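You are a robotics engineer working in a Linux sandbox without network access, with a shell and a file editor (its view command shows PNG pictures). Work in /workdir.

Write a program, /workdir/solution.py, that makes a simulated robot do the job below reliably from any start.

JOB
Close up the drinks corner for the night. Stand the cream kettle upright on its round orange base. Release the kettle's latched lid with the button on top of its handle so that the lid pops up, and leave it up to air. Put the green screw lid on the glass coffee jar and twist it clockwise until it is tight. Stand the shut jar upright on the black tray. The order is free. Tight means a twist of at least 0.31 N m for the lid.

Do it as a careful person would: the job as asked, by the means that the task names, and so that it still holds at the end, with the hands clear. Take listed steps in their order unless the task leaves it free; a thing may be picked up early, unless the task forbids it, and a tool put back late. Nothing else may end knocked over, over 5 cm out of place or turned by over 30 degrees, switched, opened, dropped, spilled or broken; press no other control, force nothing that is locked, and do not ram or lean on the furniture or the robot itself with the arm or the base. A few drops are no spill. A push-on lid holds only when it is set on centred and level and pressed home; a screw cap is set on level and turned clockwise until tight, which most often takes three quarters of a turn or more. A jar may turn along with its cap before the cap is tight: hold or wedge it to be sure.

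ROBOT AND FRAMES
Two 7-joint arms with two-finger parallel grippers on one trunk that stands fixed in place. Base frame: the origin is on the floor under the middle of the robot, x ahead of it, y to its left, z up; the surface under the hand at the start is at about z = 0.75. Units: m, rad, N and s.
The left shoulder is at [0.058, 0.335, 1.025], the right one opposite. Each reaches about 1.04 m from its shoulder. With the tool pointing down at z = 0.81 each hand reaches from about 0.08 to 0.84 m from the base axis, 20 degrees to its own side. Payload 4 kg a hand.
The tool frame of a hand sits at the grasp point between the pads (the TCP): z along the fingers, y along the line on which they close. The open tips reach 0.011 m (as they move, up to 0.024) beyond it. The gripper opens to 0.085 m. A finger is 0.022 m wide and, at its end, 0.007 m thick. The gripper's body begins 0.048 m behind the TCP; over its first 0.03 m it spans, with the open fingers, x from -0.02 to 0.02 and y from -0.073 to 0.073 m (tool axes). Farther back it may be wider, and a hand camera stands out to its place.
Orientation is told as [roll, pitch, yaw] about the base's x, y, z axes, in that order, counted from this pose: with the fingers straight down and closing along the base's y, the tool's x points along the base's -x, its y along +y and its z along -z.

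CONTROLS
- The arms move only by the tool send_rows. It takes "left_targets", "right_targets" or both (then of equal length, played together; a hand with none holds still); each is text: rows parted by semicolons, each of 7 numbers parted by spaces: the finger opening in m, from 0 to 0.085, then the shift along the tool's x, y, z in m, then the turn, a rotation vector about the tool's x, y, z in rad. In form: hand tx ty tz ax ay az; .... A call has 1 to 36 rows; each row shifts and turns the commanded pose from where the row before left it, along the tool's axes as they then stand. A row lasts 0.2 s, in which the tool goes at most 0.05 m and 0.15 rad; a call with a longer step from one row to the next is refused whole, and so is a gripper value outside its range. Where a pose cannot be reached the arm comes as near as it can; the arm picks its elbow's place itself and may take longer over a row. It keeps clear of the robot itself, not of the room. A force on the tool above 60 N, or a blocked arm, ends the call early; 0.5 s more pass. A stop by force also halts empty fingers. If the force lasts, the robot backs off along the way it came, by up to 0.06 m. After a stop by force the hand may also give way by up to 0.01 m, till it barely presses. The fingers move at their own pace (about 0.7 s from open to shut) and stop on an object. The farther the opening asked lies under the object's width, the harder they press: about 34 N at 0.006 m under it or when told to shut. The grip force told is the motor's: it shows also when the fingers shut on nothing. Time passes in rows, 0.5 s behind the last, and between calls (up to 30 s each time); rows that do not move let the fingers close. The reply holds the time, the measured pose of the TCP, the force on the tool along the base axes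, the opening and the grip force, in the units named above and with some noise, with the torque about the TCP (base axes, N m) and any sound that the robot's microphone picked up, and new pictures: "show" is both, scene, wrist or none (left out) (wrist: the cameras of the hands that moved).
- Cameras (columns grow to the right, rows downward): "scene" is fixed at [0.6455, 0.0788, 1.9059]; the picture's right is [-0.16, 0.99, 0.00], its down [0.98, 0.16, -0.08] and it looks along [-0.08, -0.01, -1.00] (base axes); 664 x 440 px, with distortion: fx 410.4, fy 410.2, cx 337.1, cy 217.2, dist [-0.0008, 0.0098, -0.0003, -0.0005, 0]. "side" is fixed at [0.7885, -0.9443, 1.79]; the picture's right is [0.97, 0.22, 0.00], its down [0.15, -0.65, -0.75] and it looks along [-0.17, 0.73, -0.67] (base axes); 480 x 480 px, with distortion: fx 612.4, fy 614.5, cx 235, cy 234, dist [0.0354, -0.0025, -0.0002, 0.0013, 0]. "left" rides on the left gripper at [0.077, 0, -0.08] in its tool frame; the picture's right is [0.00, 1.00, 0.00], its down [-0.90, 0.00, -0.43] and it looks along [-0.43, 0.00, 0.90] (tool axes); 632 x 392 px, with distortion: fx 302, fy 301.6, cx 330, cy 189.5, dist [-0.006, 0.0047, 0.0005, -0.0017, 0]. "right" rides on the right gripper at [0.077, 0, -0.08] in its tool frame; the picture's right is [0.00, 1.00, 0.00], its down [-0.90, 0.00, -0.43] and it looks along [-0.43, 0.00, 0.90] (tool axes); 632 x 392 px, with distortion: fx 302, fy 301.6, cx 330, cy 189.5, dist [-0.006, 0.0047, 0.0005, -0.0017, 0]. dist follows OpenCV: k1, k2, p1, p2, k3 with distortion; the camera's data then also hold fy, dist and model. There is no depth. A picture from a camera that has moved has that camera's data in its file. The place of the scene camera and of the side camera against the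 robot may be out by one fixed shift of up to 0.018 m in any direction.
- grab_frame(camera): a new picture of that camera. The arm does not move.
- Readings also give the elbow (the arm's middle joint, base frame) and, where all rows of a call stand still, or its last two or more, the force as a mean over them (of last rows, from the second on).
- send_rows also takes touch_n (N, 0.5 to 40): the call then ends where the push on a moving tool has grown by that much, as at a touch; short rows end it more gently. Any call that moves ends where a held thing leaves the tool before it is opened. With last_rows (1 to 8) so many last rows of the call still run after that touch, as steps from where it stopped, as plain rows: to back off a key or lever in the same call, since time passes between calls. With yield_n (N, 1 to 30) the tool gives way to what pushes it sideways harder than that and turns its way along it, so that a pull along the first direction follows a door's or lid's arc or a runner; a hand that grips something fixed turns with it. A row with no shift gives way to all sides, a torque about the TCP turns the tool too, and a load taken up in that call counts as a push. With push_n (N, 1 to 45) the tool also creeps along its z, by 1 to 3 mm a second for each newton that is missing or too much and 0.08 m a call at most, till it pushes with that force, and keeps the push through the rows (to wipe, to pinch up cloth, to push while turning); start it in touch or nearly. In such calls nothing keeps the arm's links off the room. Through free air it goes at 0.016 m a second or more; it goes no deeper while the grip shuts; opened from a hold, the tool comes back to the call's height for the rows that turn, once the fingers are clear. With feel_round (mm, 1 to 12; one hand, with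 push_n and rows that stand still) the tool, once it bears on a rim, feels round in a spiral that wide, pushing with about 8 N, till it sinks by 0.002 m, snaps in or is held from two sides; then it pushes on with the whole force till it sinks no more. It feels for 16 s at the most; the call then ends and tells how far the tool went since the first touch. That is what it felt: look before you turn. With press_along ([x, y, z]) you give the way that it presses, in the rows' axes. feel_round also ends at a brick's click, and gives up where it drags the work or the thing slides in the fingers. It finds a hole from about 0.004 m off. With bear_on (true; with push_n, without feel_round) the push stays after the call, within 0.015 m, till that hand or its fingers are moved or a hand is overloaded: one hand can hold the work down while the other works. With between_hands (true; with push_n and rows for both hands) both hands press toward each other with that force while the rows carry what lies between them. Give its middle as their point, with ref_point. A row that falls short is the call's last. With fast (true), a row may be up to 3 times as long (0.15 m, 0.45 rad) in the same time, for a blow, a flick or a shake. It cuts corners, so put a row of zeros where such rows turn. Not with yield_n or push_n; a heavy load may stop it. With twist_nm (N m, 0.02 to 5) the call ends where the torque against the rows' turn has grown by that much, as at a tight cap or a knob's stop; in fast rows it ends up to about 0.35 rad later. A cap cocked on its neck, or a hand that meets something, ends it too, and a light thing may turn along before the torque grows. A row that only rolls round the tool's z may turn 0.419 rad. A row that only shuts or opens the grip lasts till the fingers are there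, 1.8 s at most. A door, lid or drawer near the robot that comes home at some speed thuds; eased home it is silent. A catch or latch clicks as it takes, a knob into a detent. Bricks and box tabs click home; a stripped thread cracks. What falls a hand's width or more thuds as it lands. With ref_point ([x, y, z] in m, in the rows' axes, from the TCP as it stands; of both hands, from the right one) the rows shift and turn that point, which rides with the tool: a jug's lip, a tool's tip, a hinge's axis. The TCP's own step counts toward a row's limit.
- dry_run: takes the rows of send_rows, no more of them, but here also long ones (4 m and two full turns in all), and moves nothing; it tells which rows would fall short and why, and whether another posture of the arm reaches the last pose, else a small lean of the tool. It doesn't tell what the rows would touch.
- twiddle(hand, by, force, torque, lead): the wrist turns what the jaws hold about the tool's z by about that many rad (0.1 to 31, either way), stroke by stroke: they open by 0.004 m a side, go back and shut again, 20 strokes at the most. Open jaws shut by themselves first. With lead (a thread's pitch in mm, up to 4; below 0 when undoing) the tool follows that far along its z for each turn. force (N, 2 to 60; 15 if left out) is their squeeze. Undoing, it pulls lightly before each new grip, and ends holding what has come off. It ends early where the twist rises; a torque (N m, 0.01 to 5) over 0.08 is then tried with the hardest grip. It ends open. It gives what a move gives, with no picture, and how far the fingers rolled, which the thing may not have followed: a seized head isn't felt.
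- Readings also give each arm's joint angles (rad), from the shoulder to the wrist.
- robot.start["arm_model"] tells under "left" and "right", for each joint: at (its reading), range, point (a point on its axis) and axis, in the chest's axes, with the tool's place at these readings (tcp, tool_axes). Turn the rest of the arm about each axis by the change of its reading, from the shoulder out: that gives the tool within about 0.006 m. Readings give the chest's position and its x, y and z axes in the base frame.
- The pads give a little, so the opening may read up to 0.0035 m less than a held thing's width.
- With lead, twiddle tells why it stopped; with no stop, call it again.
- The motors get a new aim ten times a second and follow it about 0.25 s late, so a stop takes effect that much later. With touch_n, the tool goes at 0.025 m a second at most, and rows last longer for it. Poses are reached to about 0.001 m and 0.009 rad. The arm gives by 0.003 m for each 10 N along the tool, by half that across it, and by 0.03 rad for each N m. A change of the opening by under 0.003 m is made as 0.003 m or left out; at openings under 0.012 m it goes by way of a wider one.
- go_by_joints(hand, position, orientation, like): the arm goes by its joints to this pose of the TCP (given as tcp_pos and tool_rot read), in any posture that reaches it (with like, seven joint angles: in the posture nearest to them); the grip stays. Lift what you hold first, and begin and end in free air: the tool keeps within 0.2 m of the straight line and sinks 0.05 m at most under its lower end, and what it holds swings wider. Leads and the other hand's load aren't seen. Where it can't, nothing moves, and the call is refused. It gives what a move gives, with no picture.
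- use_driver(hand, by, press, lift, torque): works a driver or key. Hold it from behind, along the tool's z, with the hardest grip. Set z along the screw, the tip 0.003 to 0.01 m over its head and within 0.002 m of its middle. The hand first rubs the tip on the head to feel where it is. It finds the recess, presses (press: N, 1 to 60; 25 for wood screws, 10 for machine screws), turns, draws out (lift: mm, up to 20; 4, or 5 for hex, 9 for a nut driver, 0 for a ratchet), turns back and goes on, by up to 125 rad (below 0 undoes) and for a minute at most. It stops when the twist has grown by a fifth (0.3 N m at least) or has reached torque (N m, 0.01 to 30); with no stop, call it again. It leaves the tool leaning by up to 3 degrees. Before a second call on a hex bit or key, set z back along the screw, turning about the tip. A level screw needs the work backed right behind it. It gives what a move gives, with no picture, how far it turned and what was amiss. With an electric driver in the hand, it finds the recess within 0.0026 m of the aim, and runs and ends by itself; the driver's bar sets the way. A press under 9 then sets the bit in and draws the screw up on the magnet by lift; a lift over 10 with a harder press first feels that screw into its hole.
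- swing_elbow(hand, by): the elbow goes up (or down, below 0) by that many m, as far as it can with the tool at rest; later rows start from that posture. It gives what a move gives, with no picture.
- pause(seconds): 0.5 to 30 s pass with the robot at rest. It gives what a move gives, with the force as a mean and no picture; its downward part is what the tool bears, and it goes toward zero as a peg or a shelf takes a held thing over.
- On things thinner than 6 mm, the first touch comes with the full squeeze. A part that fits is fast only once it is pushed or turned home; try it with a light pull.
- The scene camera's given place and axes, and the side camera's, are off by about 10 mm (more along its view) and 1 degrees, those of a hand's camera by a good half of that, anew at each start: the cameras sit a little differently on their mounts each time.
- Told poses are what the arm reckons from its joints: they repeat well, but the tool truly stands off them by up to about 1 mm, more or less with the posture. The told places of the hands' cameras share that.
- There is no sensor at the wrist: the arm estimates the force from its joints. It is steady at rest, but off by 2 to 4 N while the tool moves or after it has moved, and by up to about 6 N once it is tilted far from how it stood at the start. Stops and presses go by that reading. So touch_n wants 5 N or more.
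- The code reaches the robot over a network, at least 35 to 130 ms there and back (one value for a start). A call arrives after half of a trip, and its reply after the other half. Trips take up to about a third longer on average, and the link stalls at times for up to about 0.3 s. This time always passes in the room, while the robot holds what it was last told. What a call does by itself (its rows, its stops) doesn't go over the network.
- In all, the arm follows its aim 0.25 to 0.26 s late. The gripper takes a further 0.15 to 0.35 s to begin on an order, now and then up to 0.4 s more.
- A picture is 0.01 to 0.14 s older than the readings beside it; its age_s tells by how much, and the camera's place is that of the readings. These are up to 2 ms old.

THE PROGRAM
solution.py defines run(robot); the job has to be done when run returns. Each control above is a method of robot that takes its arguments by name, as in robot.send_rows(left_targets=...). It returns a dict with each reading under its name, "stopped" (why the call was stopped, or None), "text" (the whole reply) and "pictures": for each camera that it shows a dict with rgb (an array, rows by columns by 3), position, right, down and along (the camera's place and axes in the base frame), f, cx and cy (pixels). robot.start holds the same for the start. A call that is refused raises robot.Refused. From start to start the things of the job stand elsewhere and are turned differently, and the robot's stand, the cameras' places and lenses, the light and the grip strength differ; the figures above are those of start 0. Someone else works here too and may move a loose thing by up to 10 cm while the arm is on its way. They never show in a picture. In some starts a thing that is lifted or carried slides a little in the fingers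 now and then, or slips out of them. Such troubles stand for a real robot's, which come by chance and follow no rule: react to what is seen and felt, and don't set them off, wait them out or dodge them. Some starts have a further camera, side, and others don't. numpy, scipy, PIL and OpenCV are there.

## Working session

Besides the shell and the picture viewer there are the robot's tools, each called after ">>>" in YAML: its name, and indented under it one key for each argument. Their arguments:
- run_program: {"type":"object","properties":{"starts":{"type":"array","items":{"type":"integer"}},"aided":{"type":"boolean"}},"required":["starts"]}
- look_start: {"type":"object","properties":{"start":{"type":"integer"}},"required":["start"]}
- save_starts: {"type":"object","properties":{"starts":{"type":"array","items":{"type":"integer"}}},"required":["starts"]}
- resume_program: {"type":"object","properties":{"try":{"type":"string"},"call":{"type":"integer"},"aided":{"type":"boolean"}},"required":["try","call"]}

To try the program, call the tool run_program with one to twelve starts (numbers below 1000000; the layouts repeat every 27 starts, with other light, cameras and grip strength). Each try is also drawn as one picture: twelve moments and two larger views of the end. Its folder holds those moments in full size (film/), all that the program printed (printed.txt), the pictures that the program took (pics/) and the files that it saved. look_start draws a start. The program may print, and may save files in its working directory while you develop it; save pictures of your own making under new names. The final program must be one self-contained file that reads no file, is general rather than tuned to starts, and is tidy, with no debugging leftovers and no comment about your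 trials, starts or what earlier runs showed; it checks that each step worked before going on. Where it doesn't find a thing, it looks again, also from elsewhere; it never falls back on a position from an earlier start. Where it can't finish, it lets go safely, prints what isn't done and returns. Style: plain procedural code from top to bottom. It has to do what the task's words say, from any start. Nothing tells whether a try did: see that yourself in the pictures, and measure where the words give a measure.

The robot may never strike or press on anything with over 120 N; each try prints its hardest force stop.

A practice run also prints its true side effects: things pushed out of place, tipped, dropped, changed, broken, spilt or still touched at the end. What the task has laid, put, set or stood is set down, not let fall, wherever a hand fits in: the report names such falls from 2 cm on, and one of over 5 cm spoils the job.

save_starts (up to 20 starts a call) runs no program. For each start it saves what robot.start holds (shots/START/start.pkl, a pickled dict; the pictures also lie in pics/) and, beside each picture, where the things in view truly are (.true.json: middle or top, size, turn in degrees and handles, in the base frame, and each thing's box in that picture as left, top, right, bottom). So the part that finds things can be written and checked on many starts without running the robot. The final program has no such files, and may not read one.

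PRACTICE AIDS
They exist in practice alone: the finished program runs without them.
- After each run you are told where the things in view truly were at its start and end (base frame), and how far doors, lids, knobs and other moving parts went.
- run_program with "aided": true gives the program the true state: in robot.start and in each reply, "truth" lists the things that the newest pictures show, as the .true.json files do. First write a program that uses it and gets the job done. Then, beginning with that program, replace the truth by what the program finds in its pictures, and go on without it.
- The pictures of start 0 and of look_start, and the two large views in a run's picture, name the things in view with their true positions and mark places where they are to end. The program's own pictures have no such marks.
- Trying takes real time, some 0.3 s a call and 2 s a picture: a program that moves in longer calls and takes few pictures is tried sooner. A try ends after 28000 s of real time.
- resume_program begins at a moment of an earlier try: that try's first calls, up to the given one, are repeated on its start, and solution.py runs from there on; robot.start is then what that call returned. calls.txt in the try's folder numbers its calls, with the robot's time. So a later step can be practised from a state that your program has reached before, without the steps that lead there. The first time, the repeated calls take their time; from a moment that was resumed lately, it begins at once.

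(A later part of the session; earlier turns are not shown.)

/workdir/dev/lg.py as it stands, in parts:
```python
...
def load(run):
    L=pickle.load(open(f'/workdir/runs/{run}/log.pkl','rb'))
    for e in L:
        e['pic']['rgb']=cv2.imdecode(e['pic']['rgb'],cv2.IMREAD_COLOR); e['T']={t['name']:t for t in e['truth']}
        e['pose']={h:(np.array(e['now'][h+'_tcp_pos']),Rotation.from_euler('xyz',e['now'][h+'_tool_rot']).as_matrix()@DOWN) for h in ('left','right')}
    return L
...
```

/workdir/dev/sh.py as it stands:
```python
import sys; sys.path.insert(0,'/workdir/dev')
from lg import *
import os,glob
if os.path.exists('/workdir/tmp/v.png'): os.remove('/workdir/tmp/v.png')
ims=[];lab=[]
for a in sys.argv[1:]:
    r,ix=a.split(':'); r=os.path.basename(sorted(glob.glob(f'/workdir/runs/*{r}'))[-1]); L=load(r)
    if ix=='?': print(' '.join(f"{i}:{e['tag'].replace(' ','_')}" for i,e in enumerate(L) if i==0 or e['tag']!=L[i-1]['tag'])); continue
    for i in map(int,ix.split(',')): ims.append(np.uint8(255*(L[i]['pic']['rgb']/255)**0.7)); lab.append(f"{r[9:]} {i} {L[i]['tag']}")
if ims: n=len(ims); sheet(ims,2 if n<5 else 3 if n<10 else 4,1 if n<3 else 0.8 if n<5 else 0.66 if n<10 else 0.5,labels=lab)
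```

View /workdir/tmp/v.png

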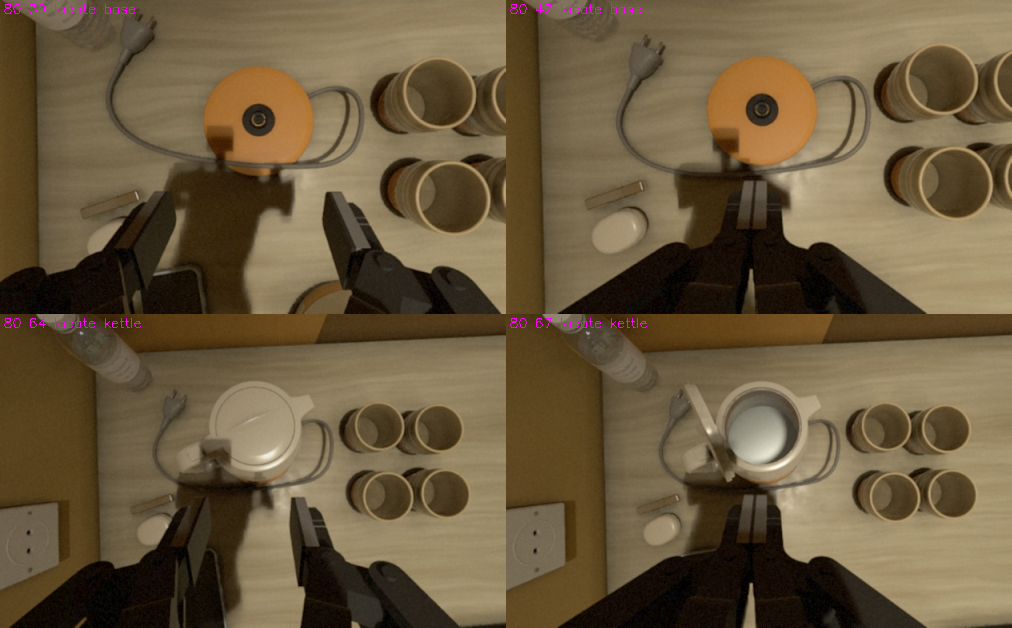

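>>> run_program:
  starts: [118,121,123,124,125,126,127,129,130,131,133,114]

```text
start 118: the program ran to its end; ended at 408 s after 217 calls; force stops 0; side effects: none; picture: runs/028_start118/film.png
truly, at the start (base frame, m): electric kettle middle [0.682, 0.165, 0.824], turned -69.0 degrees; kettle base top [0.926, 0.226, 0.766], turned 44.0 degrees; kettle lid middle [0.676, 0.181, 0.896], turned to 0.0 degrees (shut 0.0, open 80.0); coffee jar middle [0.388, -0.053, 0.804], turned -159.0 degrees; tea tray top [0.63, -0.095, 0.755], turned -3.0 degrees; desk light switch rocker middle [0.23, 0.484, 1.143], turned to 7.0 degrees (shut -7.0, open 7.0); lid middle [0.52, 0.2, 0.763], turned -90.0 degrees; kettle lid button middle [0.702, 0.113, 0.898], slid to -0.0 (shut 0.0, open 0.003); mobile phone middle [0.713, 0.329, 0.755], turned -84.0 degrees
truly, at the end (base frame, m): electric kettle middle [0.923, 0.21, 0.84], turned -97.0 degrees; kettle base top [0.926, 0.226, 0.766], turned 44.0 degrees; kettle lid middle [0.919, 0.178, 0.973], turned to 80.0 degrees (shut 0.0, open 80.0); coffee jar middle [0.631, -0.095, 0.809], turned -155.0 degrees; tea tray top [0.63, -0.095, 0.755], turned -3.0 degrees; lid middle [0.631, -0.095, 0.854], turned 37.0 degrees; teaspoon middle [0.682, -0.678, 0.757], turned -2.0 degrees; tea bag middle [0.647, -0.76, 0.76]; kettle lid button middle [0.917, 0.155, 0.914], slid to -0.0 (shut 0.0, open 0.003); cleaning cloth middle [0.795, -0.511, 0.755], its own corners [[0.647, -0.462, 0.751], [0.783, -0.645, 0.751], [0.926, -0.57, 0.754], [0.794, -0.392, 0.773]], 66% lying open; desk light switch rocker middle [0.23, 0.484, 1.143], turned to 7.0 degrees (shut -7.0, open 7.0)
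truly, parts that move: kettle lid turns from 0 (shut) to 80 (open) degrees: 0 at the start, 0 to 80 on the way, 80 at the end; desk light switch rocker turns from -7 (shut) to 7 (open) degrees: 7 at the start, 7 to 7 on the way, 7 at the end; kettle lid button slides from 0 (shut) to 3 (open) mm: -0 at the start, -0 to 0.3 on the way, -0 at the end; kettle switch turns from 0 (shut) to 14 (open) degrees: -0 at the start, -0 to -0 on the way, 0 at the end; earbud case lid turns from 0 (shut) to 100 (open) degrees: -0 at the start, -0 to -0 on the way, -0 at the end; top desk drawer slides from 0 (shut) to 360 (open) mm: 0 at the start, 0 to 0 on the way, 0 at the end; middle desk drawer slides from 0 (shut) to 360 (open) mm: 0 at the start, 0 to 0 on the way, 0 at the end
sv6 cal7/0.6 slid lid [0,1,8] tw 44 0.66/0.31,0.69/0.34,0.69/0.35 F30 The lid is screwed on with 0.58 N m.
slid jar [0,-3,-1] The jar stands on the tray.
low21 slid kettle [0,0,-8] The kettle stands on its base.
The kettle's lid is up.

start 121: the simulator could not run this start; take another

start 123: the program ran to its end; ended at 392 s after 202 calls; force stops 0; side effects: none; picture: runs/028_start123/film.png
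truly, at the start (base frame, m): electric kettle middle [0.69, 0.123, 0.824], turned -90.0 degrees; kettle base top [0.912, 0.405, 0.766], turned -90.0 degrees; kettle lid middle [0.69, 0.14, 0.896], turned to 0.0 degrees (shut 0.0, open 80.0); coffee jar middle [0.565, 0.063, 0.804], turned -61.0 degrees; tea tray top [0.472, -0.237, 0.755], turned 9.0 degrees; desk light switch rocker middle [0.18, 0.485, 1.143], turned to 7.0 degrees (shut -7.0, open 7.0); kettle lid button middle [0.69, 0.067, 0.898], slid to -0.0 (shut 0.0, open 0.003); leather tray middle [0.472, -0.237, 0.761], turned 9.0 degrees
truly, at the end (base frame, m): electric kettle middle [0.915, 0.39, 0.84], turned -86.0 degrees; kettle base top [0.912, 0.405, 0.766], turned -90.0 degrees; kettle lid middle [0.917, 0.357, 0.973], turned to 80.0 degrees (shut 0.0, open 80.0); coffee jar middle [0.473, -0.236, 0.809], turned 58.0 degrees; tea tray top [0.472, -0.237, 0.755], turned 9.0 degrees; lid middle [0.473, -0.236, 0.853], turned 72.0 degrees; teaspoon middle [0.632, -0.678, 0.757], turned -2.0 degrees; cleaning cloth middle [0.745, -0.511, 0.755], its own corners [[0.597, -0.462, 0.751], [0.733, -0.645, 0.751], [0.876, -0.57, 0.754], [0.744, -0.392, 0.773]], 66% lying open; tea bag middle [0.597, -0.76, 0.76]; leather tray middle [0.472, -0.237, 0.761], turned 9.0 degrees; tea bag middle [0.66, -0.758, 0.76]; bamboo dish middle [0.66, -0.758, 0.757], turned -89.0 degrees; mobile phone middle [0.663, 0.329, 0.755], turned -84.0 degrees
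truly, parts that move: kettle lid turns from 0 (shut) to 80 (open) degrees: 0 at the start, 0 to 80 on the way, 80 at the end; desk light switch rocker turns from -7 (shut) to 7 (open) degrees: 7 at the start, 7 to 7 on the way, 7 at the end; kettle lid button slides from 0 (shut) to 3 (open) mm: -0 at the start, -0 to 0.3 on the way, -0 at the end; kettle switch turns from 0 (shut) to 14 (open) degrees: -0 at the start, -0 to -0 on the way, 0 at the end; earbud case lid turns from 0 (shut) to 100 (open) degrees: -0 at the start, -0 to -0 on the way, -0 at the end; top desk drawer slides from 0 (shut) to 360 (open) mm: 0 at the start, 0 to 0 on the way, 0 at the end
sv6 cal7/0.4 tw 12 0.44/0.54,0.58/0.57,0.57/0.56 F42 The lid is screwed on with 0.55 N m.
The jar stands on the tray.
slid kettle [0,0,-6] slid kettle [0,0,-9] low18 The kettle stands on its base.
The kettle's lid is up.

start 124: the simulator could not run this start; take another

start 125: the program ran to its end; ended at 519 s after 265 calls; force stops 0; side effects: none; picture: runs/028_start125/film.png
truly, at the start (base frame, m): electric kettle middle [0.599, 0.168, 0.824], turned 80.0 degrees; kettle base top [0.844, 0.181, 0.766], turned -79.0 degrees; kettle lid middle [0.596, 0.152, 0.896], turned to 0.0 degrees (shut 0.0, open 80.0); coffee jar middle [0.292, 0.178, 0.804], turned 124.0 degrees; tea tray top [0.356, -0.292, 0.755], turned 96.0 degrees; kettle lid button middle [0.609, 0.223, 0.898], slid to -0.0 (shut 0.0, open 0.003); lid middle [0.42, 0.2, 0.763], turned -90.0 degrees; kettle switch middle [0.61, 0.229, 0.765], turned to -0.0 degrees (shut 0.0, open 14.0); leather tray middle [0.356, -0.292, 0.761], turned 96.0 degrees; mobile phone middle [0.613, 0.329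, 0.755], turned -84.0 degrees
truly, at the end (base frame, m): electric kettle middle [0.833, 0.194, 0.84], turned 131.0 degrees; kettle base top [0.843, 0.181, 0.766], turned -80.0 degrees; kettle lid middle [0.812, 0.218, 0.973], turned to 80.0 degrees (shut 0.0, open 80.0); coffee jar middle [0.357, -0.296, 0.809], turned 124.0 degrees; tea tray top [0.356, -0.292, 0.755], turned 96.0 degrees; lid middle [0.357, -0.296, 0.853], turned 103.0 degrees; kettle lid button middle [0.796, 0.236, 0.914], slid to -0.0 (shut 0.0, open 0.003); teaspoon middle [0.582, -0.678, 0.757], turned -2.0 degrees; cleaning cloth middle [0.695, -0.511, 0.755], its own corners [[0.547, -0.462, 0.751], [0.683, -0.645, 0.751], [0.826, -0.57, 0.754], [0.694, -0.392, 0.773]], 66% lying open; tea bag middle [0.547, -0.76, 0.76]; tea bag middle [0.61, -0.758, 0.76]; bamboo dish middle [0.61, -0.758, 0.757], turned -89.0 degrees; leather tray middle [0.356, -0.292, 0.761], turned 96.0 degrees; mobile phone middle [0.613, 0.329, 0.755], turned -84.0 degrees; tea bag middle [0.673, -0.756, 0.76]; kettle switch middle [0.793, 0.241, 0.781], turned to 0.0 degrees (shut 0.0, open 14.0)
truly, parts that move: kettle lid turns from 0 (shut) to 80 (open) degrees: 0 at the start, 0 to 80 on the way, 80 at the end; kettle lid button slides from 0 (shut) to 3 (open) mm: -0 at the start, -0 to 3 on the way, -0 at the end; kettle switch turns from 0 (shut) to 14 (open) degrees: -0 at the start, -0 to -0 on the way, 0 at the end; earbud case lid turns from 0 (shut) to 100 (open) degrees: -0 at the start, -0 to -0 on the way, -0 at the end; top desk drawer slides from 0 (shut) to 360 (open) mm: 0 at the start, 0 to 0 on the way, 0 at the end
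sv6 cal7/0.6 MOVED jar [-3,3] 2 t129 tw 38 0.63/0.65,0.44/0.59,1.02/1.04 F35 The lid is screwed on with 0.91 N m.
MOVED tray [46,1] 2 t304 The jar stands on the tray.
turn_kettle slid kettle [0,0,-7] slid kettle [0,0,-12] low22 The kettle stands on its base.
The kettle's lid is up.

start 126: the program ran to its end; ended at 815 s after 435 calls; force stops 0; side effects: none; picture: runs/028_start126/film.png
truly, at the start (base frame, m): electric kettle middle [0.66, 0.182, 0.824], turned -162.0 degrees; kettle base top [0.912, 0.405, 0.766], turned -90.0 degrees; kettle lid middle [0.676, 0.187, 0.896], turned to 0.0 degrees (shut 0.0, open 80.0); coffee jar middle [0.379, 0.244, 0.804], turned -172.0 degrees; tea tray top [0.426, -0.125, 0.755], turned -174.0 degrees; desk light switch rocker middle [0.18, 0.485, 1.143], turned to 7.0 degrees (shut -7.0, open 7.0); leather tray middle [0.426, -0.125, 0.761], turned -174.0 degrees; kettle lid button middle [0.607, 0.165, 0.898], slid to -0.0 (shut 0.0, open 0.003); lid middle [0.47, 0.2, 0.763], turned -90.0 degrees; kettle switch middle [0.601, 0.163, 0.765], turned to -0.0 degrees (shut 0.0, open 14.0)
truly, at the end (base frame, m): electric kettle middle [0.917, 0.389, 0.84], turned -82.0 degrees; kettle base top [0.912, 0.405, 0.766], turned -90.0 degrees; kettle lid middle [0.921, 0.357, 0.973], turned to 80.0 degrees (shut 0.0, open 80.0); coffee jar middle [0.426, -0.128, 0.809], turned -172.0 degrees; tea tray top [0.426, -0.125, 0.755], turned -174.0 degrees; teaspoon middle [0.632, -0.678, 0.757], turned -2.0 degrees; cleaning cloth middle [0.745, -0.511, 0.755], its own corners [[0.597, -0.462, 0.751], [0.733, -0.645, 0.751], [0.876, -0.57, 0.754], [0.744, -0.392, 0.773]], 66% lying open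; tea bag middle [0.597, -0.76, 0.76]; tea bag middle [0.66, -0.758, 0.76]; bamboo dish middle [0.66, -0.758, 0.757], turned -89.0 degrees; mobile phone middle [0.663, 0.329, 0.755], turned -84.0 degrees; lid middle [0.426, -0.128, 0.853], turned 118.0 degrees
truly, parts that move: kettle lid turns from 0 (shut) to 80 (open) degrees: 0 at the start, 0 to 80 on the way, 80 at the end; desk light switch rocker turns from -7 (shut) to 7 (open) degrees: 7 at the start, 7 to 7 on the way, 7 at the end; kettle lid button slides from 0 (shut) to 3 (open) mm: -0 at the start, -0 to 0.7 on the way, -0 at the end; kettle switch turns from 0 (shut) to 14 (open) degrees: -0 at the start, -0 to -0 on the way, 0 at the end; earbud case lid turns from 0 (shut) to 100 (open) degrees: -0 at the start, -0 to -0 on the way, -0 at the end
sv6 cal7/0.7 feel8 tw 39 0.59/0.34,0.63/0.34,0.45/0.33 F34 The lid is screwed on with 0.56 N m.
REF l [ 0.3  0.6 -0.8  1.   0.2  1.6  0.7] sv6 Setback: the tray is nowhere to be seen.
  at t381 pic37 ['jar_to_tray', 'locate', 'locate'] None
put_back REF l [ 0.7  0.4 -0.5  1.1  0.4  1.5 -0.7] REF l [ 0.6  0.5 -0.7  1.1  0.5  1.5 -0.8] REF l [ 0.9  0.4 -0.3  1.1  0.3  1.5 -0.7] REF l [ 0.6  0.4 -0.7  1.2  0.4  1.5 -1.2] REF l [ 0.5  0.5 -0.9  1.1  0.6  1.6 -0.9] The jar stands on the tray.
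turn_kettle slid kettle [0,0,-8] slid kettle [0,0,-11] low33 low33 low33 low37 Setback: the kettle did not sink onto its base.
  at t640 pic86 ['kettle_to_base', 'seat_kettle'] None
low5 put_back slid kettle [0,0,-10] low31 low22 The kettle stands on its base.
The kettle's lid is up.

start 127: the simulator could not run this start; take another

start 129: the program ran to its end; ended at 659 s after 357 calls; force stops 0; side effects: kettle tipped; spilled 41 ml or g; cup was pushed out of place; kettle was dropped, not set down; something was spilt; picture: runs/028_start129/film.png
truly, at the start (base frame, m): electric kettle middle [0.661, 0.173, 0.824], turned 67.0 degrees; kettle base top [0.912, 0.455, 0.766], turned -90.0 degrees; kettle lid middle [0.655, 0.158, 0.896], turned to 0.0 degrees (shut 0.0, open 80.0); coffee jar middle [0.361, 0.202, 0.804], turned 127.0 degrees; tea tray top [0.432, -0.257, 0.755], turned 102.0 degrees; desk light switch rocker middle [0.18, 0.534, 1.143], turned to 7.0 degrees (shut -7.0, open 7.0); kettle lid button middle [0.683, 0.225, 0.898], slid to -0.0 (shut 0.0, open 0.003); lid middle [0.47, 0.25, 0.763], turned -90.0 degrees; mobile phone middle [0.663, 0.379, 0.755], turned -84.0 degrees
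truly, at the end (base frame, m): electric kettle middle [0.773, 0.178, 0.803], turned 2.0 degrees; kettle base top [0.912, 0.455, 0.766], turned -90.0 degrees; kettle lid middle [0.762, 0.105, 0.813], turned to 0.0 degrees (shut 0.0, open 80.0); coffee jar middle [0.433, -0.257, 0.809], turned 122.0 degrees; tea tray top [0.432, -0.257, 0.755], turned 102.0 degrees; lid middle [0.433, -0.257, 0.854], turned 86.0 degrees; teaspoon middle [0.632, -0.628, 0.757], turned -2.0 degrees; tea bag middle [0.597, -0.71, 0.76]; bamboo dish middle [0.66, -0.708, 0.757], turned -89.0 degrees; cleaning cloth middle [0.745, -0.461, 0.755], its own corners [[0.597, -0.412, 0.751], [0.733, -0.595, 0.751], [0.876, -0.52, 0.754], [0.744, -0.342, 0.773]], 66% lying open; leather tray middle [0.432, -0.257, 0.761], turned 102.0 degrees
truly, parts that move: kettle lid turns from 0 (shut) to 80 (open) degrees: 0 at the start, 0 to 0 on the way, 0 at the end; desk light switch rocker turns from -7 (shut) to 7 (open) degrees: 7 at the start, 7 to 7 on the way, 7 at the end; kettle lid button slides from 0 (shut) to 3 (open) mm: -0 at the start, -0 to -0 on the way, -0 at the end; kettle switch turns from 0 (shut) to 14 (open) degrees: -0 at the start, -0 to -0 on the way, -0 at the end; earbud case lid turns from 0 (shut) to 100 (open) degrees: -0 at the start, -0 to -0 on the way, -0 at the end; top desk drawer slides from 0 (shut) to 360 (open) mm: 0 at the start, 0 to 0 on the way, 0 at the end; middle desk drawer slides from 0 (shut) to 360 (open) mm: 0 at the start, 0 to 0 on the way, 0 at the end
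sv6 cal6/0.7 tw 11 0.30/0.84,0.34/0.90,0.38/0.95 F44 The lid is screwed on with 0.65 N m.
The jar stands on the tray.
slid kettle [0,0,-8] slid kettle [0,0,-11] low35 Setback: the kettle did not sink onto its base.
  at t382 pic66 ['kettle_to_base', 'seat_kettle'] None
low10 put_back sv6 MOVED kettle [227,291] 16 t505 Setback: the kettle stands where it can't be taken.
  at t508 pic86 ['kettle_to_base', 'g', 'turn_kettle'] None
Setback: the kettle stands where it can't be taken.
  at t520 pic89 ['kettle_to_base', 'g', 'turn_kettle'] None
Setback: the kettle stands where it can't be taken.
  at t532 pic92 ['kettle_to_base', 'g', 'turn_kettle'] None
Setback: the kettle stands where it can't be taken.
  at t543 pic95 ['kettle_to_base', 'g', 'turn_kettle'] None
Setback: the lid's button is out of reach.
  at t553 pic97 ['pop_lid', 'press_button'] None
sv6 MOVED kettle [-2,0] 10 t604 Setback: the lid's button is out of reach.
  at t604 pic108 ['pop_lid', 'press_button'] None
Setback: the lid's button is out of reach.
  at t611 pic110 ['pop_lid', 'press_button'] None
Setback: the kettle is no longer where it was.
  at t627 pic113 ['pop_lid', 'press_button', 'confirm'] None
Setback: the kettle is no longer where it was.
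  at t647 pic116 ['pop_lid', 'press_button', 'confirm'] None
Not done: standing the kettle on its base.
Not done: popping the kettle's lid.

start 130: the program ran to its end; ended at 418 s after 203 calls; force stops 0; side effects: none; picture: runs/028_start130/film.png
truly, at the start (base frame, m): electric kettle middle [0.616, 0.166, 0.824], turned -89.0 degrees; kettle base top [0.81, 0.229, 0.766], turned 130.0 degrees; kettle lid middle [0.616, 0.183, 0.896], turned to 0.0 degrees (shut 0.0, open 80.0); coffee jar middle [0.389, 0.12, 0.804], turned 74.0 degrees; tea tray top [0.52, -0.202, 0.755], turned 5.0 degrees; desk light switch rocker middle [0.13, 0.484, 1.143], turned to 7.0 degrees (shut -7.0, open 7.0); kettle lid button middle [0.618, 0.11, 0.898], slid to -0.0 (shut 0.0, open 0.003); lid middle [0.42, 0.2, 0.763], turned -90.0 degrees; leather tray middle [0.52, -0.202, 0.761], turned 5.0 degrees; kettle switch middle [0.618, 0.104, 0.765], turned to -0.0 degrees (shut 0.0, open 14.0)
truly, at the end (base frame, m): electric kettle middle [0.805, 0.213, 0.84], turned -115.0 degrees; kettle base top [0.81, 0.229, 0.766], turned 130.0 degrees; kettle lid middle [0.791, 0.184, 0.973], turned to 80.0 degrees (shut 0.0, open 80.0); coffee jar middle [0.517, -0.202, 0.809], turned 75.0 degrees; tea tray top [0.52, -0.202, 0.755], turned 5.0 degrees; kettle lid button middle [0.781, 0.162, 0.914], slid to -0.0 (shut 0.0, open 0.003); teaspoon middle [0.582, -0.678, 0.757], turned -2.0 degrees; cleaning cloth middle [0.695, -0.511, 0.755], its own corners [[0.547, -0.462, 0.751], [0.683, -0.645, 0.751], [0.826, -0.57, 0.754], [0.694, -0.392, 0.773]], 66% lying open; lid middle [0.517, -0.202, 0.853], turned 57.0 degrees; tea bag middle [0.547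, -0.76, 0.76]; tea bag middle [0.61, -0.758, 0.76]; bamboo dish middle [0.61, -0.758, 0.757], turned -89.0 degrees; mobile phone middle [0.613, 0.329, 0.755], turned -84.0 degrees; kettle switch middle [0.779, 0.157, 0.781], turned to 0.0 degrees (shut 0.0, open 14.0); tea bag middle [0.673, -0.756, 0.76]
truly, parts that move: kettle lid turns from 0 (shut) to 80 (open) degrees: 0 at the start, 0 to 80 on the way, 80 at the end; desk light switch rocker turns from -7 (shut) to 7 (open) degrees: 7 at the start, 7 to 7 on the way, 7 at the end; kettle lid button slides from 0 (shut) to 3 (open) mm: -0 at the start, -0 to 0.9 on the way, -0 at the end; kettle switch turns from 0 (shut) to 14 (open) degrees: -0 at the start, -0 to -0 on the way, 0 at the end; earbud case lid turns from 0 (shut) to 100 (open) degrees: -0 at the start, -0 to -0 on the way, -0 at the end
sv6 cal5/0.8 tw 15 0.55/0.29,0.55/0.27,0.75/0.50 F36 The lid is screwed on with 0.79 N m.
The jar stands on the tray.
low16 The kettle stands on its base.
The kettle's lid is up.

start 131: the program ran to its end; ended at 450 s after 218 calls; force stops 0; side effects: none; picture: runs/028_start131/film.png
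truly, at the start (base frame, m): electric kettle middle [0.699, 0.178, 0.824], turned 176.0 degrees; kettle base top [0.862, 0.405, 0.766], turned -90.0 degrees; kettle lid middle [0.715, 0.177, 0.896], turned to 0.0 degrees (shut 0.0, open 80.0); coffee jar middle [0.557, 0.065, 0.804], turned 87.0 degrees; tea tray top [0.347, -0.145, 0.755], turned -83.0 degrees; leather tray middle [0.347, -0.145, 0.761], turned -83.0 degrees; desk light switch rocker middle [0.13, 0.485, 1.143], turned to 7.0 degrees (shut -7.0, open 7.0); kettle lid button middle [0.643, 0.182, 0.898], slid to -0.0 (shut 0.0, open 0.003); lid middle [0.42, 0.2, 0.763], turned -90.0 degrees; stoneware cup middle [0.768, -0.063, 0.785], turned 111.0 degrees; mobile phone middle [0.613, 0.329, 0.755], turned -84.0 degrees; kettle switch middle [0.637, 0.182, 0.765], turned to -0.0 degrees (shut 0.0, open 14.0)
truly, at the end (base frame, m): electric kettle middle [0.846, 0.413, 0.84], turned 156.0 degrees; kettle base top [0.862, 0.405, 0.766], turned -90.0 degrees; kettle lid middle [0.816, 0.427, 0.973], turned to 80.0 degrees (shut 0.0, open 80.0); coffee jar middle [0.348, -0.147, 0.809], turned 112.0 degrees; tea tray top [0.347, -0.145, 0.755], turned -83.0 degrees; teaspoon middle [0.582, -0.678, 0.757], turned -2.0 degrees; cleaning cloth middle [0.695, -0.511, 0.755], its own corners [[0.547, -0.462, 0.751], [0.683, -0.645, 0.751], [0.826, -0.57, 0.754], [0.694, -0.392, 0.773]], 66% lying open; tea bag middle [0.547, -0.76, 0.76]; tea bag middle [0.61, -0.758, 0.76]; bamboo dish middle [0.61, -0.758, 0.757], turned -89.0 degrees; mobile phone middle [0.613, 0.329, 0.755], turned -84.0 degrees; kettle lid button middle [0.795, 0.436, 0.914], slid to -0.0 (shut 0.0, open 0.003)
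truly, parts that move: kettle lid turns from 0 (shut) to 80 (open) degrees: 0 at the start, 0 to 80 on the way, 80 at the end; desk light switch rocker turns from -7 (shut) to 7 (open) degrees: 7 at the start, 7 to 7 on the way, 7 at the end; kettle lid button slides from 0 (shut) to 3 (open) mm: -0 at the start, -0 to 0.6 on the way, -0 at the end; kettle switch turns from 0 (shut) to 14 (open) degrees: -0 at the start, -0 to -0 on the way, 0 at the end; earbud case lid turns from 0 (shut) to 100 (open) degrees: -0 at the start, -0 to -0 on the way, -0 at the end
sv6 cal7/0.7 slid lid [0,0,4] tw 18 0.49/0.48,0.69/0.70,1.14/1.06 F41 The lid is screwed on with 1.04 N m.
The jar stands on the tray.
turn_kettle low16 The kettle stands on its base.
The kettle's lid is up.

start 133: the program ran to its end; ended at 407 s after 201 calls; force stops 0; side effects: none; picture: runs/028_start133/film.png
truly, at the start (base frame, m): electric kettle middle [0.74, 0.173, 0.824], turned -90.0 degrees; kettle base top [0.907, 0.256, 0.766], turned 82.0 degrees; kettle lid middle [0.74, 0.19, 0.896], turned to 0.0 degrees (shut 0.0, open 80.0); coffee jar middle [0.621, 0.183, 0.804], turned 26.0 degrees; tea tray top [0.52, -0.095, 0.755], turned 80.0 degrees; lid middle [0.52, 0.25, 0.763], turned -90.0 degrees; desk light switch rocker middle [0.23, 0.534, 1.143], turned to 7.0 degrees (shut -7.0, open 7.0); leather tray middle [0.52, -0.095, 0.761], turned 80.0 degrees; kettle lid button middle [0.74, 0.117, 0.898], slid to -0.0 (shut 0.0, open 0.003); mobile phone middle [0.713, 0.379, 0.755], turned -84.0 degrees
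truly, at the end (base frame, m): electric kettle middle [0.906, 0.239, 0.84], turned -94.0 degrees; kettle base top [0.907, 0.256, 0.766], turned 82.0 degrees; kettle lid middle [0.904, 0.206, 0.973], turned to 80.0 degrees (shut 0.0, open 80.0); coffee jar middle [0.521, -0.097, 0.809], turned 8.0 degrees; tea tray top [0.52, -0.095, 0.755], turned 80.0 degrees; teaspoon middle [0.682, -0.628, 0.757], turned -2.0 degrees; lid middle [0.521, -0.097, 0.853], turned -64.0 degrees; tea bag middle [0.647, -0.71, 0.76]; kettle lid button middle [0.902, 0.183, 0.914], slid to -0.0 (shut 0.0, open 0.003); bamboo dish middle [0.71, -0.708, 0.757], turned -89.0 degrees; cleaning cloth middle [0.795, -0.461, 0.755], its own corners [[0.647, -0.412, 0.751], [0.783, -0.595, 0.751], [0.926, -0.52, 0.754], [0.794, -0.342, 0.773]], 66% lying open
truly, parts that move: kettle lid turns from 0 (shut) to 80 (open) degrees: 0 at the start, 0 to 80 on the way, 80 at the end; desk light switch rocker turns from -7 (shut) to 7 (open) degrees: 7 at the start, 7 to 7 on the way, 7 at the end; kettle lid button slides from 0 (shut) to 3 (open) mm: -0 at the start, -0 to 2.7 on the way, -0 at the end; kettle switch turns from 0 (shut) to 14 (open) degrees: -0 at the start, -0 to -0 on the way, 0 at the end; earbud case lid turns from 0 (shut) to 100 (open) degrees: -0 at the start, -0 to -0 on the way, -0 at the end; top desk drawer slides from 0 (shut) to 360 (open) mm: 0 at the start, 0 to 0 on the way, 0 at the end
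sv6 cal7/0.8 tw 24 0.29/0.20,0.47/0.56,0.77/0.71 F19 The lid is screwed on with 0.85 N m.
The jar stands on the tray.
low15 The kettle stands on its base.
The kettle's lid is up.

start 114: the program ran to its end; ended at 474 s after 242 calls; force stops 0; side effects: none; picture: runs/028_start114/film.png
truly, at the start (base frame, m): electric kettle middle [0.704, 0.176, 0.824], turned -175.0 degrees; kettle base top [0.862, 0.405, 0.766], turned -90.0 degrees; kettle lid middle [0.72, 0.177, 0.896], turned to 0.0 degrees (shut 0.0, open 80.0); coffee jar middle [0.347, 0.238, 0.804], turned 87.0 degrees; tea tray top [0.504, -0.191, 0.755], turned -73.0 degrees; kettle lid button middle [0.648, 0.17, 0.898], slid to -0.0 (shut 0.0, open 0.003); mobile phone middle [0.613, 0.329, 0.755], turned -84.0 degrees; lid middle [0.42, 0.2, 0.763], turned -90.0 degrees; earbud case lid middle [0.732, 0.396, 0.77], turned to -0.0 degrees (shut 0.0, open 100.0); earbud case middle [0.732, 0.396, 0.757], turned -66.0 degrees
truly, at the end (base frame, m): electric kettle middle [0.848, 0.414, 0.84], turned 156.0 degrees; kettle base top [0.862, 0.405, 0.766], turned -90.0 degrees; kettle lid middle [0.818, 0.427, 0.973], turned to 80.0 degrees (shut 0.0, open 80.0); coffee jar middle [0.505, -0.192, 0.809], turned 117.0 degrees; tea tray top [0.504, -0.191, 0.755], turned -73.0 degrees; teaspoon middle [0.582, -0.678, 0.757], turned -2.0 degrees; cleaning cloth middle [0.695, -0.511, 0.755], its own corners [[0.547, -0.462, 0.751], [0.683, -0.645, 0.751], [0.826, -0.57, 0.754], [0.694, -0.392, 0.773]], 66% lying open; lid middle [0.505, -0.192, 0.854], turned 146.0 degrees; tea bag middle [0.547, -0.76, 0.76]; tea bag middle [0.61, -0.758, 0.76]; bamboo dish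 middle [0.61, -0.758, 0.757], turned -89.0 degrees; mobile phone middle [0.613, 0.329, 0.755], turned -84.0 degrees; kettle lid button middle [0.797, 0.436, 0.914], slid to -0.0 (shut 0.0, open 0.003)
truly, parts that move: kettle lid turns from 0 (shut) to 80 (open) degrees: 0 at the start, 0 to 80 on the way, 80 at the end; kettle lid button slides from 0 (shut) to 3 (open) mm: -0 at the start, -0 to 0.8 on the way, -0 at the end; earbud case lid turns from 0 (shut) to 100 (open) degrees: -0 at the start, -0 to -0 on the way, -0 at the end; kettle switch turns from 0 (shut) to 14 (open) degrees: -0 at the start, -0 to -0 on the way, 0 at the end
sv6 cal6/0.5 tw 33 0.24/0.89,0.28/0.92,0.33/1.00 F40 The lid is screwed on with 0.65 N m.
The jar stands on the tray.
turn_kettle low16 The kettle stands on its base.
The kettle's lid is up.
```

```bash
cd /workdir; python dev/sh.py start129:? start126:?; grep -n "" runs/028_start129/calls.txt | sed -n 165,275p | cut -c1-220
```

```text
0:survey 6:locate_jar 7:locate_lid 8:calibrate 14:locate_lid 15:locate_jar 17:locate_lid 18:confirm_lid 19:follow_lid 23:locate_tray 24:follow_lid 39:locate_jar 40:locate_tray 41:locate_kettle 42:locate_base 43:confirm_kettle 44:follow_handle 66:attempt 67:follow_handle 69:locate_kettle 74:survey 80:locate_kettle 85:locate_base 86:attempt 87:locate_kettle 88:locate_base 89:attempt 90:locate_kettle 91:locate_base 92:attempt 93:locate_kettle 94:locate_base 95:attempt 96:locate_kettle 97:attempt 98:locate_kettle 100:survey 106:locate_kettle 108:attempt 109:locate_kettle 110:attempt 111:locate_kettle 112:confirm_kettle 113:attempt 114:locate_kettle 115:confirm_kettle 116:attempt
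0:survey 6:locate_jar 7:locate_lid 8:calibrate 15:locate_lid 16:locate_jar 18:locate_lid 19:confirm_lid 20:follow_lid 24:locate_tray 25:survey 31:locate_tray 37:attempt 38:follow_lid 39:locate_jar 41:locate_tray 42:follow_lid 55:locate_jar 56:locate_tray 57:locate_kettle 58:locate_base 59:confirm_kettle 60:locate_kettle 61:locate_base 62:confirm_kettle 63:follow_handle 86:attempt 87:follow_handle 89:locate_kettle 90:locate_base 91:confirm_kettle 92:follow_handle 110:locate_kettle 112:confirm_kettle 113:locate_kettle
165:165 345.9 s go_by_joints
166:166 346.1 s grab_frame
167:167 348.5 s go_by_joints
168:168 348.7 s grab_frame
169:169 352.0 s go_by_joints
170:170 352.2 s grab_frame
171:171 355.4 s go_by_joints
172:172 355.7 s grab_frame
173:173 358.1 s go_by_joints
174:174 358.9 s grab_frame
175:175 360.9 s go_by_joints
176:176 361.1 s grab_frame
177:177 362.5 s go_by_joints
178:178 362.7 s grab_frame
179:179 364.2 s go_by_joints
180:180 364.4 s grab_frame
181:181 365.6 s go_by_joints
182:182 365.8 s grab_frame
183:183 367.2 s go_by_joints
184:184 367.4 s grab_frame
185:185 368.6 s go_by_joints
186:186 368.9 s grab_frame
187:187 370.9 s go_by_joints
188:188 371.1 s grab_frame
189:189 372.6 s go_by_joints
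190:190 372.8 s grab_frame
191:191 374.3 s go_by_joints
192:192 374.5 s grab_frame
193:193 376.8 s go_by_joints
194:194 377.1 s grab_frame
195:195 378.7 s send_rows
196:196 379.6 s send_rows
197:197 380.6 s send_rows
198:198 380.8 s grab_frame
199:199 382.2 s send_rows
200:200 382.4 s grab_frame
201:201 382.7 s grab_frame
202:202 383.9 s send_rows
203:203 385.4 s go_by_joints
204:204 387.4 s go_by_joints
205:205 388.6 s go_by_joints
206:206 389.9 s go_by_joints
207:207 391.1 s go_by_joints
208:208 392.9 s go_by_joints
209:209 394.0 s go_by_joints
210:210 395.4 s go_by_joints
211:211 396.6 s go_by_joints
212:212 398.6 s go_by_joints
213:213 400.9 s go_by_joints
214:214 403.9 s go_by_joints
215:215 407.0 s go_by_joints
216:216 410.1 s go_by_joints
217:217 412.1 s go_by_joints
218:218 414.0 s go_by_joints
219:219 416.1 s go_by_joints
220:220 418.4 s go_by_joints
221:221 420.3 s go_by_joints
222:222 420.5 s grab_frame
223:223 422.3 s send_rows
224:224 423.6 s send_rows
225:225 425.5 s send_rows
226:226 429.2 s send_rows
227:227 431.0 s send_rows
228:228 432.5 s send_rows
229:229 434.4 s send_rows
230:230 435.5 s go_by_joints
231:231 440.0 s go_by_joints
232:232 443.8 s go_by_joints
233:233 444.0 s grab_frame
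234:234 446.0 s go_by_joints
235:235 446.2 s grab_frame
236:236 448.1 s go_by_joints
237:237 449.4 s grab_frame
238:238 454.1 s go_by_joints
239:239 454.3 s grab_frame
240:240 457.1 s go_by_joints
241:241 457.3 s grab_frame
242:242 459.7 s go_by_joints
243:243 461.7 s go_by_joints
244:244 463.8 s go_by_joints
245:245 465.8 s go_by_joints
246:246 466.1 s grab_frame
247:247 469.6 s go_by_joints
248:248 472.8 s go_by_joints
249:249 473.7 s grab_frame
250:250 476.3 s go_by_joints
251:251 478.9 s go_by_joints
252:252 479.2 s grab_frame
253:253 485.2 s go_by_joints
254:254 485.4 s grab_frame
255:255 488.3 s go_by_joints
256:256 488.5 s grab_frame
257:257 491.4 s go_by_joints
258:258 491.6 s grab_frame
259:259 495.4 s go_by_joints
260:260 495.6 s grab_frame
261:261 497.7 s go_by_joints
262:262 498.6 s grab_frame
263:263 500.8 s go_by_joints
264:264 501.0 s grab_frame
265:265 503.3 s go_by_joints
266:266 503.6 s grab_frame
267:267 505.9 s go_by_joints
268:268 506.2 s grab_frame
269:269 508.0 s go_by_joints
270:270 508.3 s grab_frame
271:271 511.2 s grab_frame
272:272 513.7 s send_rows
273:273 515.7 s send_rows
274:274 516.7 s go_by_joints
275:275 518.3 s go_by_joints
```

View /workdir/runs/028_start129/film.png

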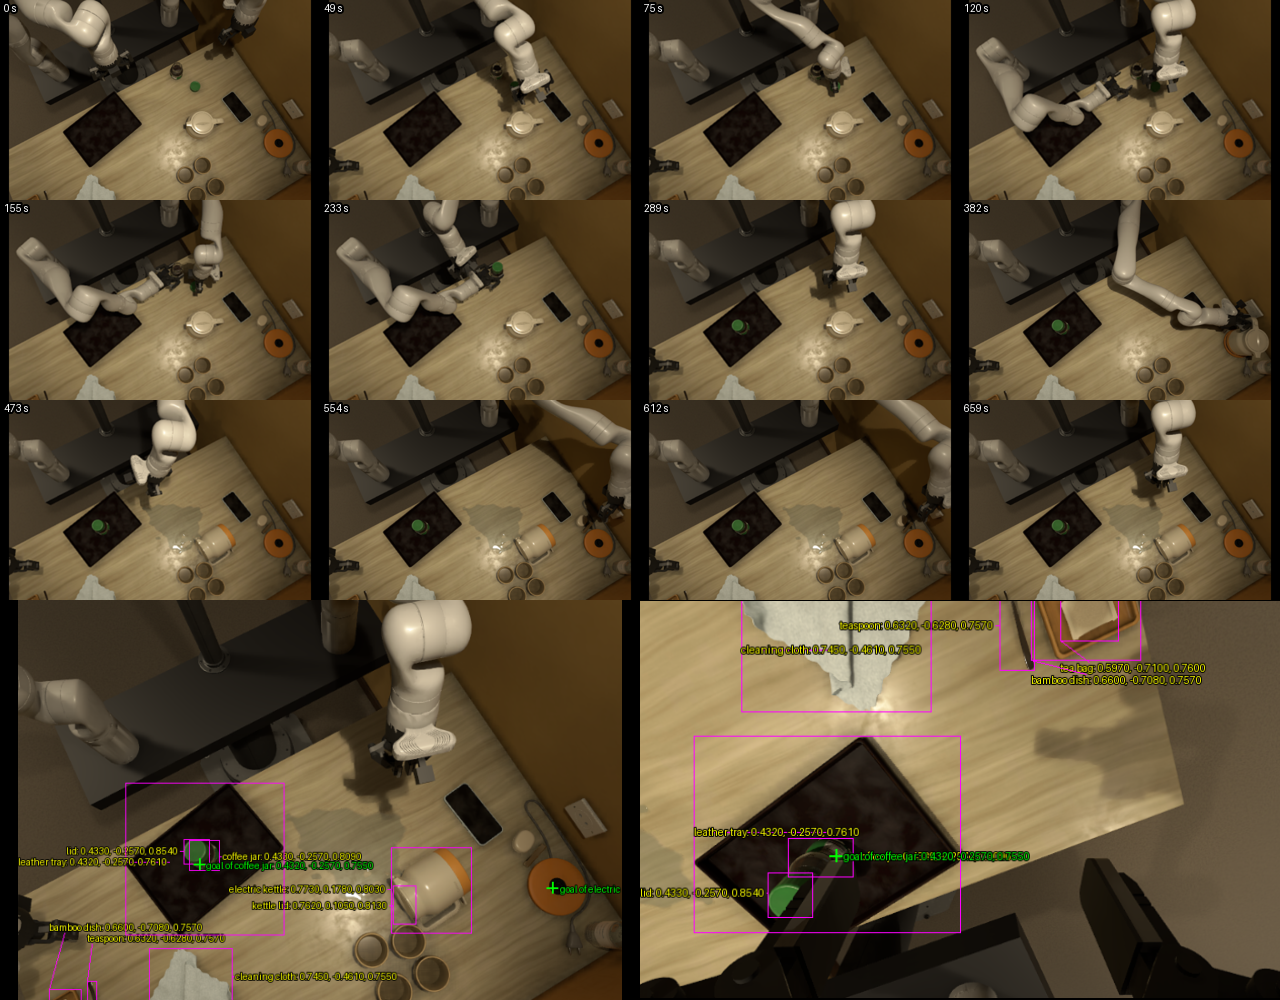

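```bash
cd /workdir; cat dev/lg.py; python dev/sh.py start129:44,45,48,54,60,63,65,67,68; python - <<'E'
import sys; sys.path.insert(0,'/workdir/dev')
from lg import *
L=load('028_start129')
for i in range(43,70):
    e=L[i]; n=e['now']; print(i,e['tag'],'%.1f'%n['clock'],np.round(n['left_tcp_pos'],3),'w%.4f'%n['left_grip_width'],'g%.0f'%n['left_grasp_force'],np.round(n['left_wrist_force'],0),np.round(n['left_moment'],2))
E
```

```text
import pickle,numpy as np,cv2,sys
from scipy.spatial.transform import Rotation
DOWN=np.diag([-1.,1,-1])
def load(run):
    L=pickle.load(open(f'/workdir/runs/{run}/log.pkl','rb'))
    for e in L:
        e['pic']['rgb']=cv2.imdecode(e['pic']['rgb'],cv2.IMREAD_COLOR); e['T']={t['name']:t for t in e['truth']}
        e['pose']={h:(np.array(e['now'][h+'_tcp_pos']),Rotation.from_euler('xyz',e['now'][h+'_tool_rot']).as_matrix()@DOWN) for h in ('left','right')}
    return L
def sheet(ims,cols=3,scale=0.75,out='/workdir/tmp/v.png',labels=None):
    ims=[cv2.resize(i,None,fx=scale,fy=scale,interpolation=cv2.INTER_AREA if scale<1 else cv2.INTER_CUBIC) for i in ims]
    H=max(i.shape[0] for i in ims); W=max(i.shape[1] for i in ims); rows=-(-len(ims)//cols); S=np.zeros((rows*H,cols*W,3),np.uint8)
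    for k,i in enumerate(ims):
        if i.ndim==2: i=np.dstack([i]*3)
        i=np.ascontiguousarray(i)
        if labels: cv2.putText(i,str(labels[k]),(3,13),0,0.45,(255,0,255),1)
        S[k//cols*H:k//cols*H+i.shape[0],k%cols*W:k%cols*W+i.shape[1]]=i
    cv2.imwrite(out,S[...,::-1])
if __name__=='__main__':
    L=load(sys.argv[1]); sel=[(i,e) for i,e in enumerate(L) if len(sys.argv)<3 or any(t in e['tag'] for t in sys.argv[2].split(','))]
    sheet([e['pic']['rgb'] for i,e in sel],4 if len(sel)>9 else 3,0.6 if len(sel)>9 else 0.8,labels=[f"{i} {e['tag']}" for i,e in sel])
43 confirm kettle 318.4 [0.627 0.274 0.955] w0.0852 g0 [ 1. -2.  1.] [0.17 0.22 0.37]
44 follow_handle 331.1 [0.687 0.248 0.84 ] w0.0321 g19 [-2. -2. -0.] [0.73 0.11 0.53]
45 follow_handle 334.6 [0.687 0.25  0.882] w0.0363 g22 [ -1.   0. -13.] [ 1.33 -0.19  0.34]
46 follow_handle 336.8 [0.687 0.249 0.89 ] w0.0363 g22 [  0.  -2. -13.] [ 1.49 -0.23  0.67]
47 follow_handle 338.6 [0.687 0.249 0.893] w0.0363 g22 [  1.   0. -14.] [ 1.17 -0.11  0.19]
48 follow_handle 341.5 [0.67  0.253 0.894] w0.0360 g22 [ -2.  -1. -13.] [1.44 0.03 0.49]
49 follow_handle 343.6 [0.653 0.254 0.892] w0.0360 g21 [ -1.  -0. -12.] [1.4  0.38 0.31]
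50 follow_handle 345.9 [0.636 0.252 0.892] w0.0360 g21 [ -1.   1. -12.] [1.43 0.65 0.09]
51 follow_handle 348.5 [0.618 0.247 0.891] w0.0360 g20 [ -2.   0. -12.] [1.18 0.76 0.  ]
52 follow_handle 352.0 [0.604 0.239 0.891] w0.0360 g21 [ -2.   0. -13.] [1.2  0.74 0.02]
53 follow_handle 355.4 [0.59  0.228 0.892] w0.0360 g20 [ -4.   1. -11.] [ 0.9   0.93 -0.33]
54 follow_handle 358.1 [0.579 0.215 0.893] w0.0360 g20 [ -5.  -0. -12.] [ 0.76  1.09 -0.56]
55 follow_handle 360.9 [0.57  0.2   0.891] w0.0360 g20 [ -4.  -2. -12.] [ 0.73  1.21 -0.54]
56 follow_handle 362.5 [0.588 0.223 0.893] w0.0360 g20 [ -5.  -0. -11.] [ 0.48  1.21 -0.64]
57 follow_handle 364.2 [0.609 0.25  0.893] w0.0357 g20 [ -5.  -3. -12.] [ 0.67  1.03 -0.46]
58 follow_handle 365.6 [0.632 0.277 0.892] w0.0357 g19 [ -4.  -2. -11.] [ 0.34  1.17 -0.23]
59 follow_handle 367.2 [0.658 0.308 0.891] w0.0357 g18 [ -2.   0. -11.] [ 0.49  1.3  -0.35]
60 follow_handle 368.6 [0.687 0.34  0.892] w0.0357 g19 [ -3.  -1. -11.] [ 0.32  1.22 -0.26]
61 follow_handle 370.9 [0.719 0.376 0.893] w0.0351 g18 [ -4.  -0. -12.] [ 0.52  1.04 -0.51]
62 follow_handle 372.6 [0.752 0.414 0.892] w0.0351 g18 [ -4.  -0. -13.] [ 0.57  1.1  -0.58]
63 follow_handle 374.3 [0.788 0.456 0.892] w0.0351 g18 [ -3.  -1. -12.] [ 0.62  1.34 -0.31]
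64 follow_handle 376.8 [0.827 0.498 0.893] w0.0351 g17 [ -4.  -0. -11.] [ 0.51  1.19 -0.56]
65 follow_handle 380.6 [0.827 0.498 0.882] w0.0351 g17 [-4. -0. -6.] [ 0.37  0.95 -0.3 ]
66 attempt 382.2 [0.827 0.497 0.888] w0.0351 g17 [ -4.   0. -11.] [ 0.35  1.19 -0.57]
67 follow_handle 382.2 [0.827 0.497 0.888] w0.0351 g17 [ -4.   0. -11.] [ 0.35  1.19 -0.57]
68 follow_handle 420.3 [0.687 0.249 0.892] w0.0348 g21 [ -1.  -1. -13.] [ 1.49 -0.23  0.51]
69 locate kettle 443.8 [0.604 0.166 1.069] w0.0447 g0 [-2.  0.  0.] [-0.01 -0.07  0.07]
```

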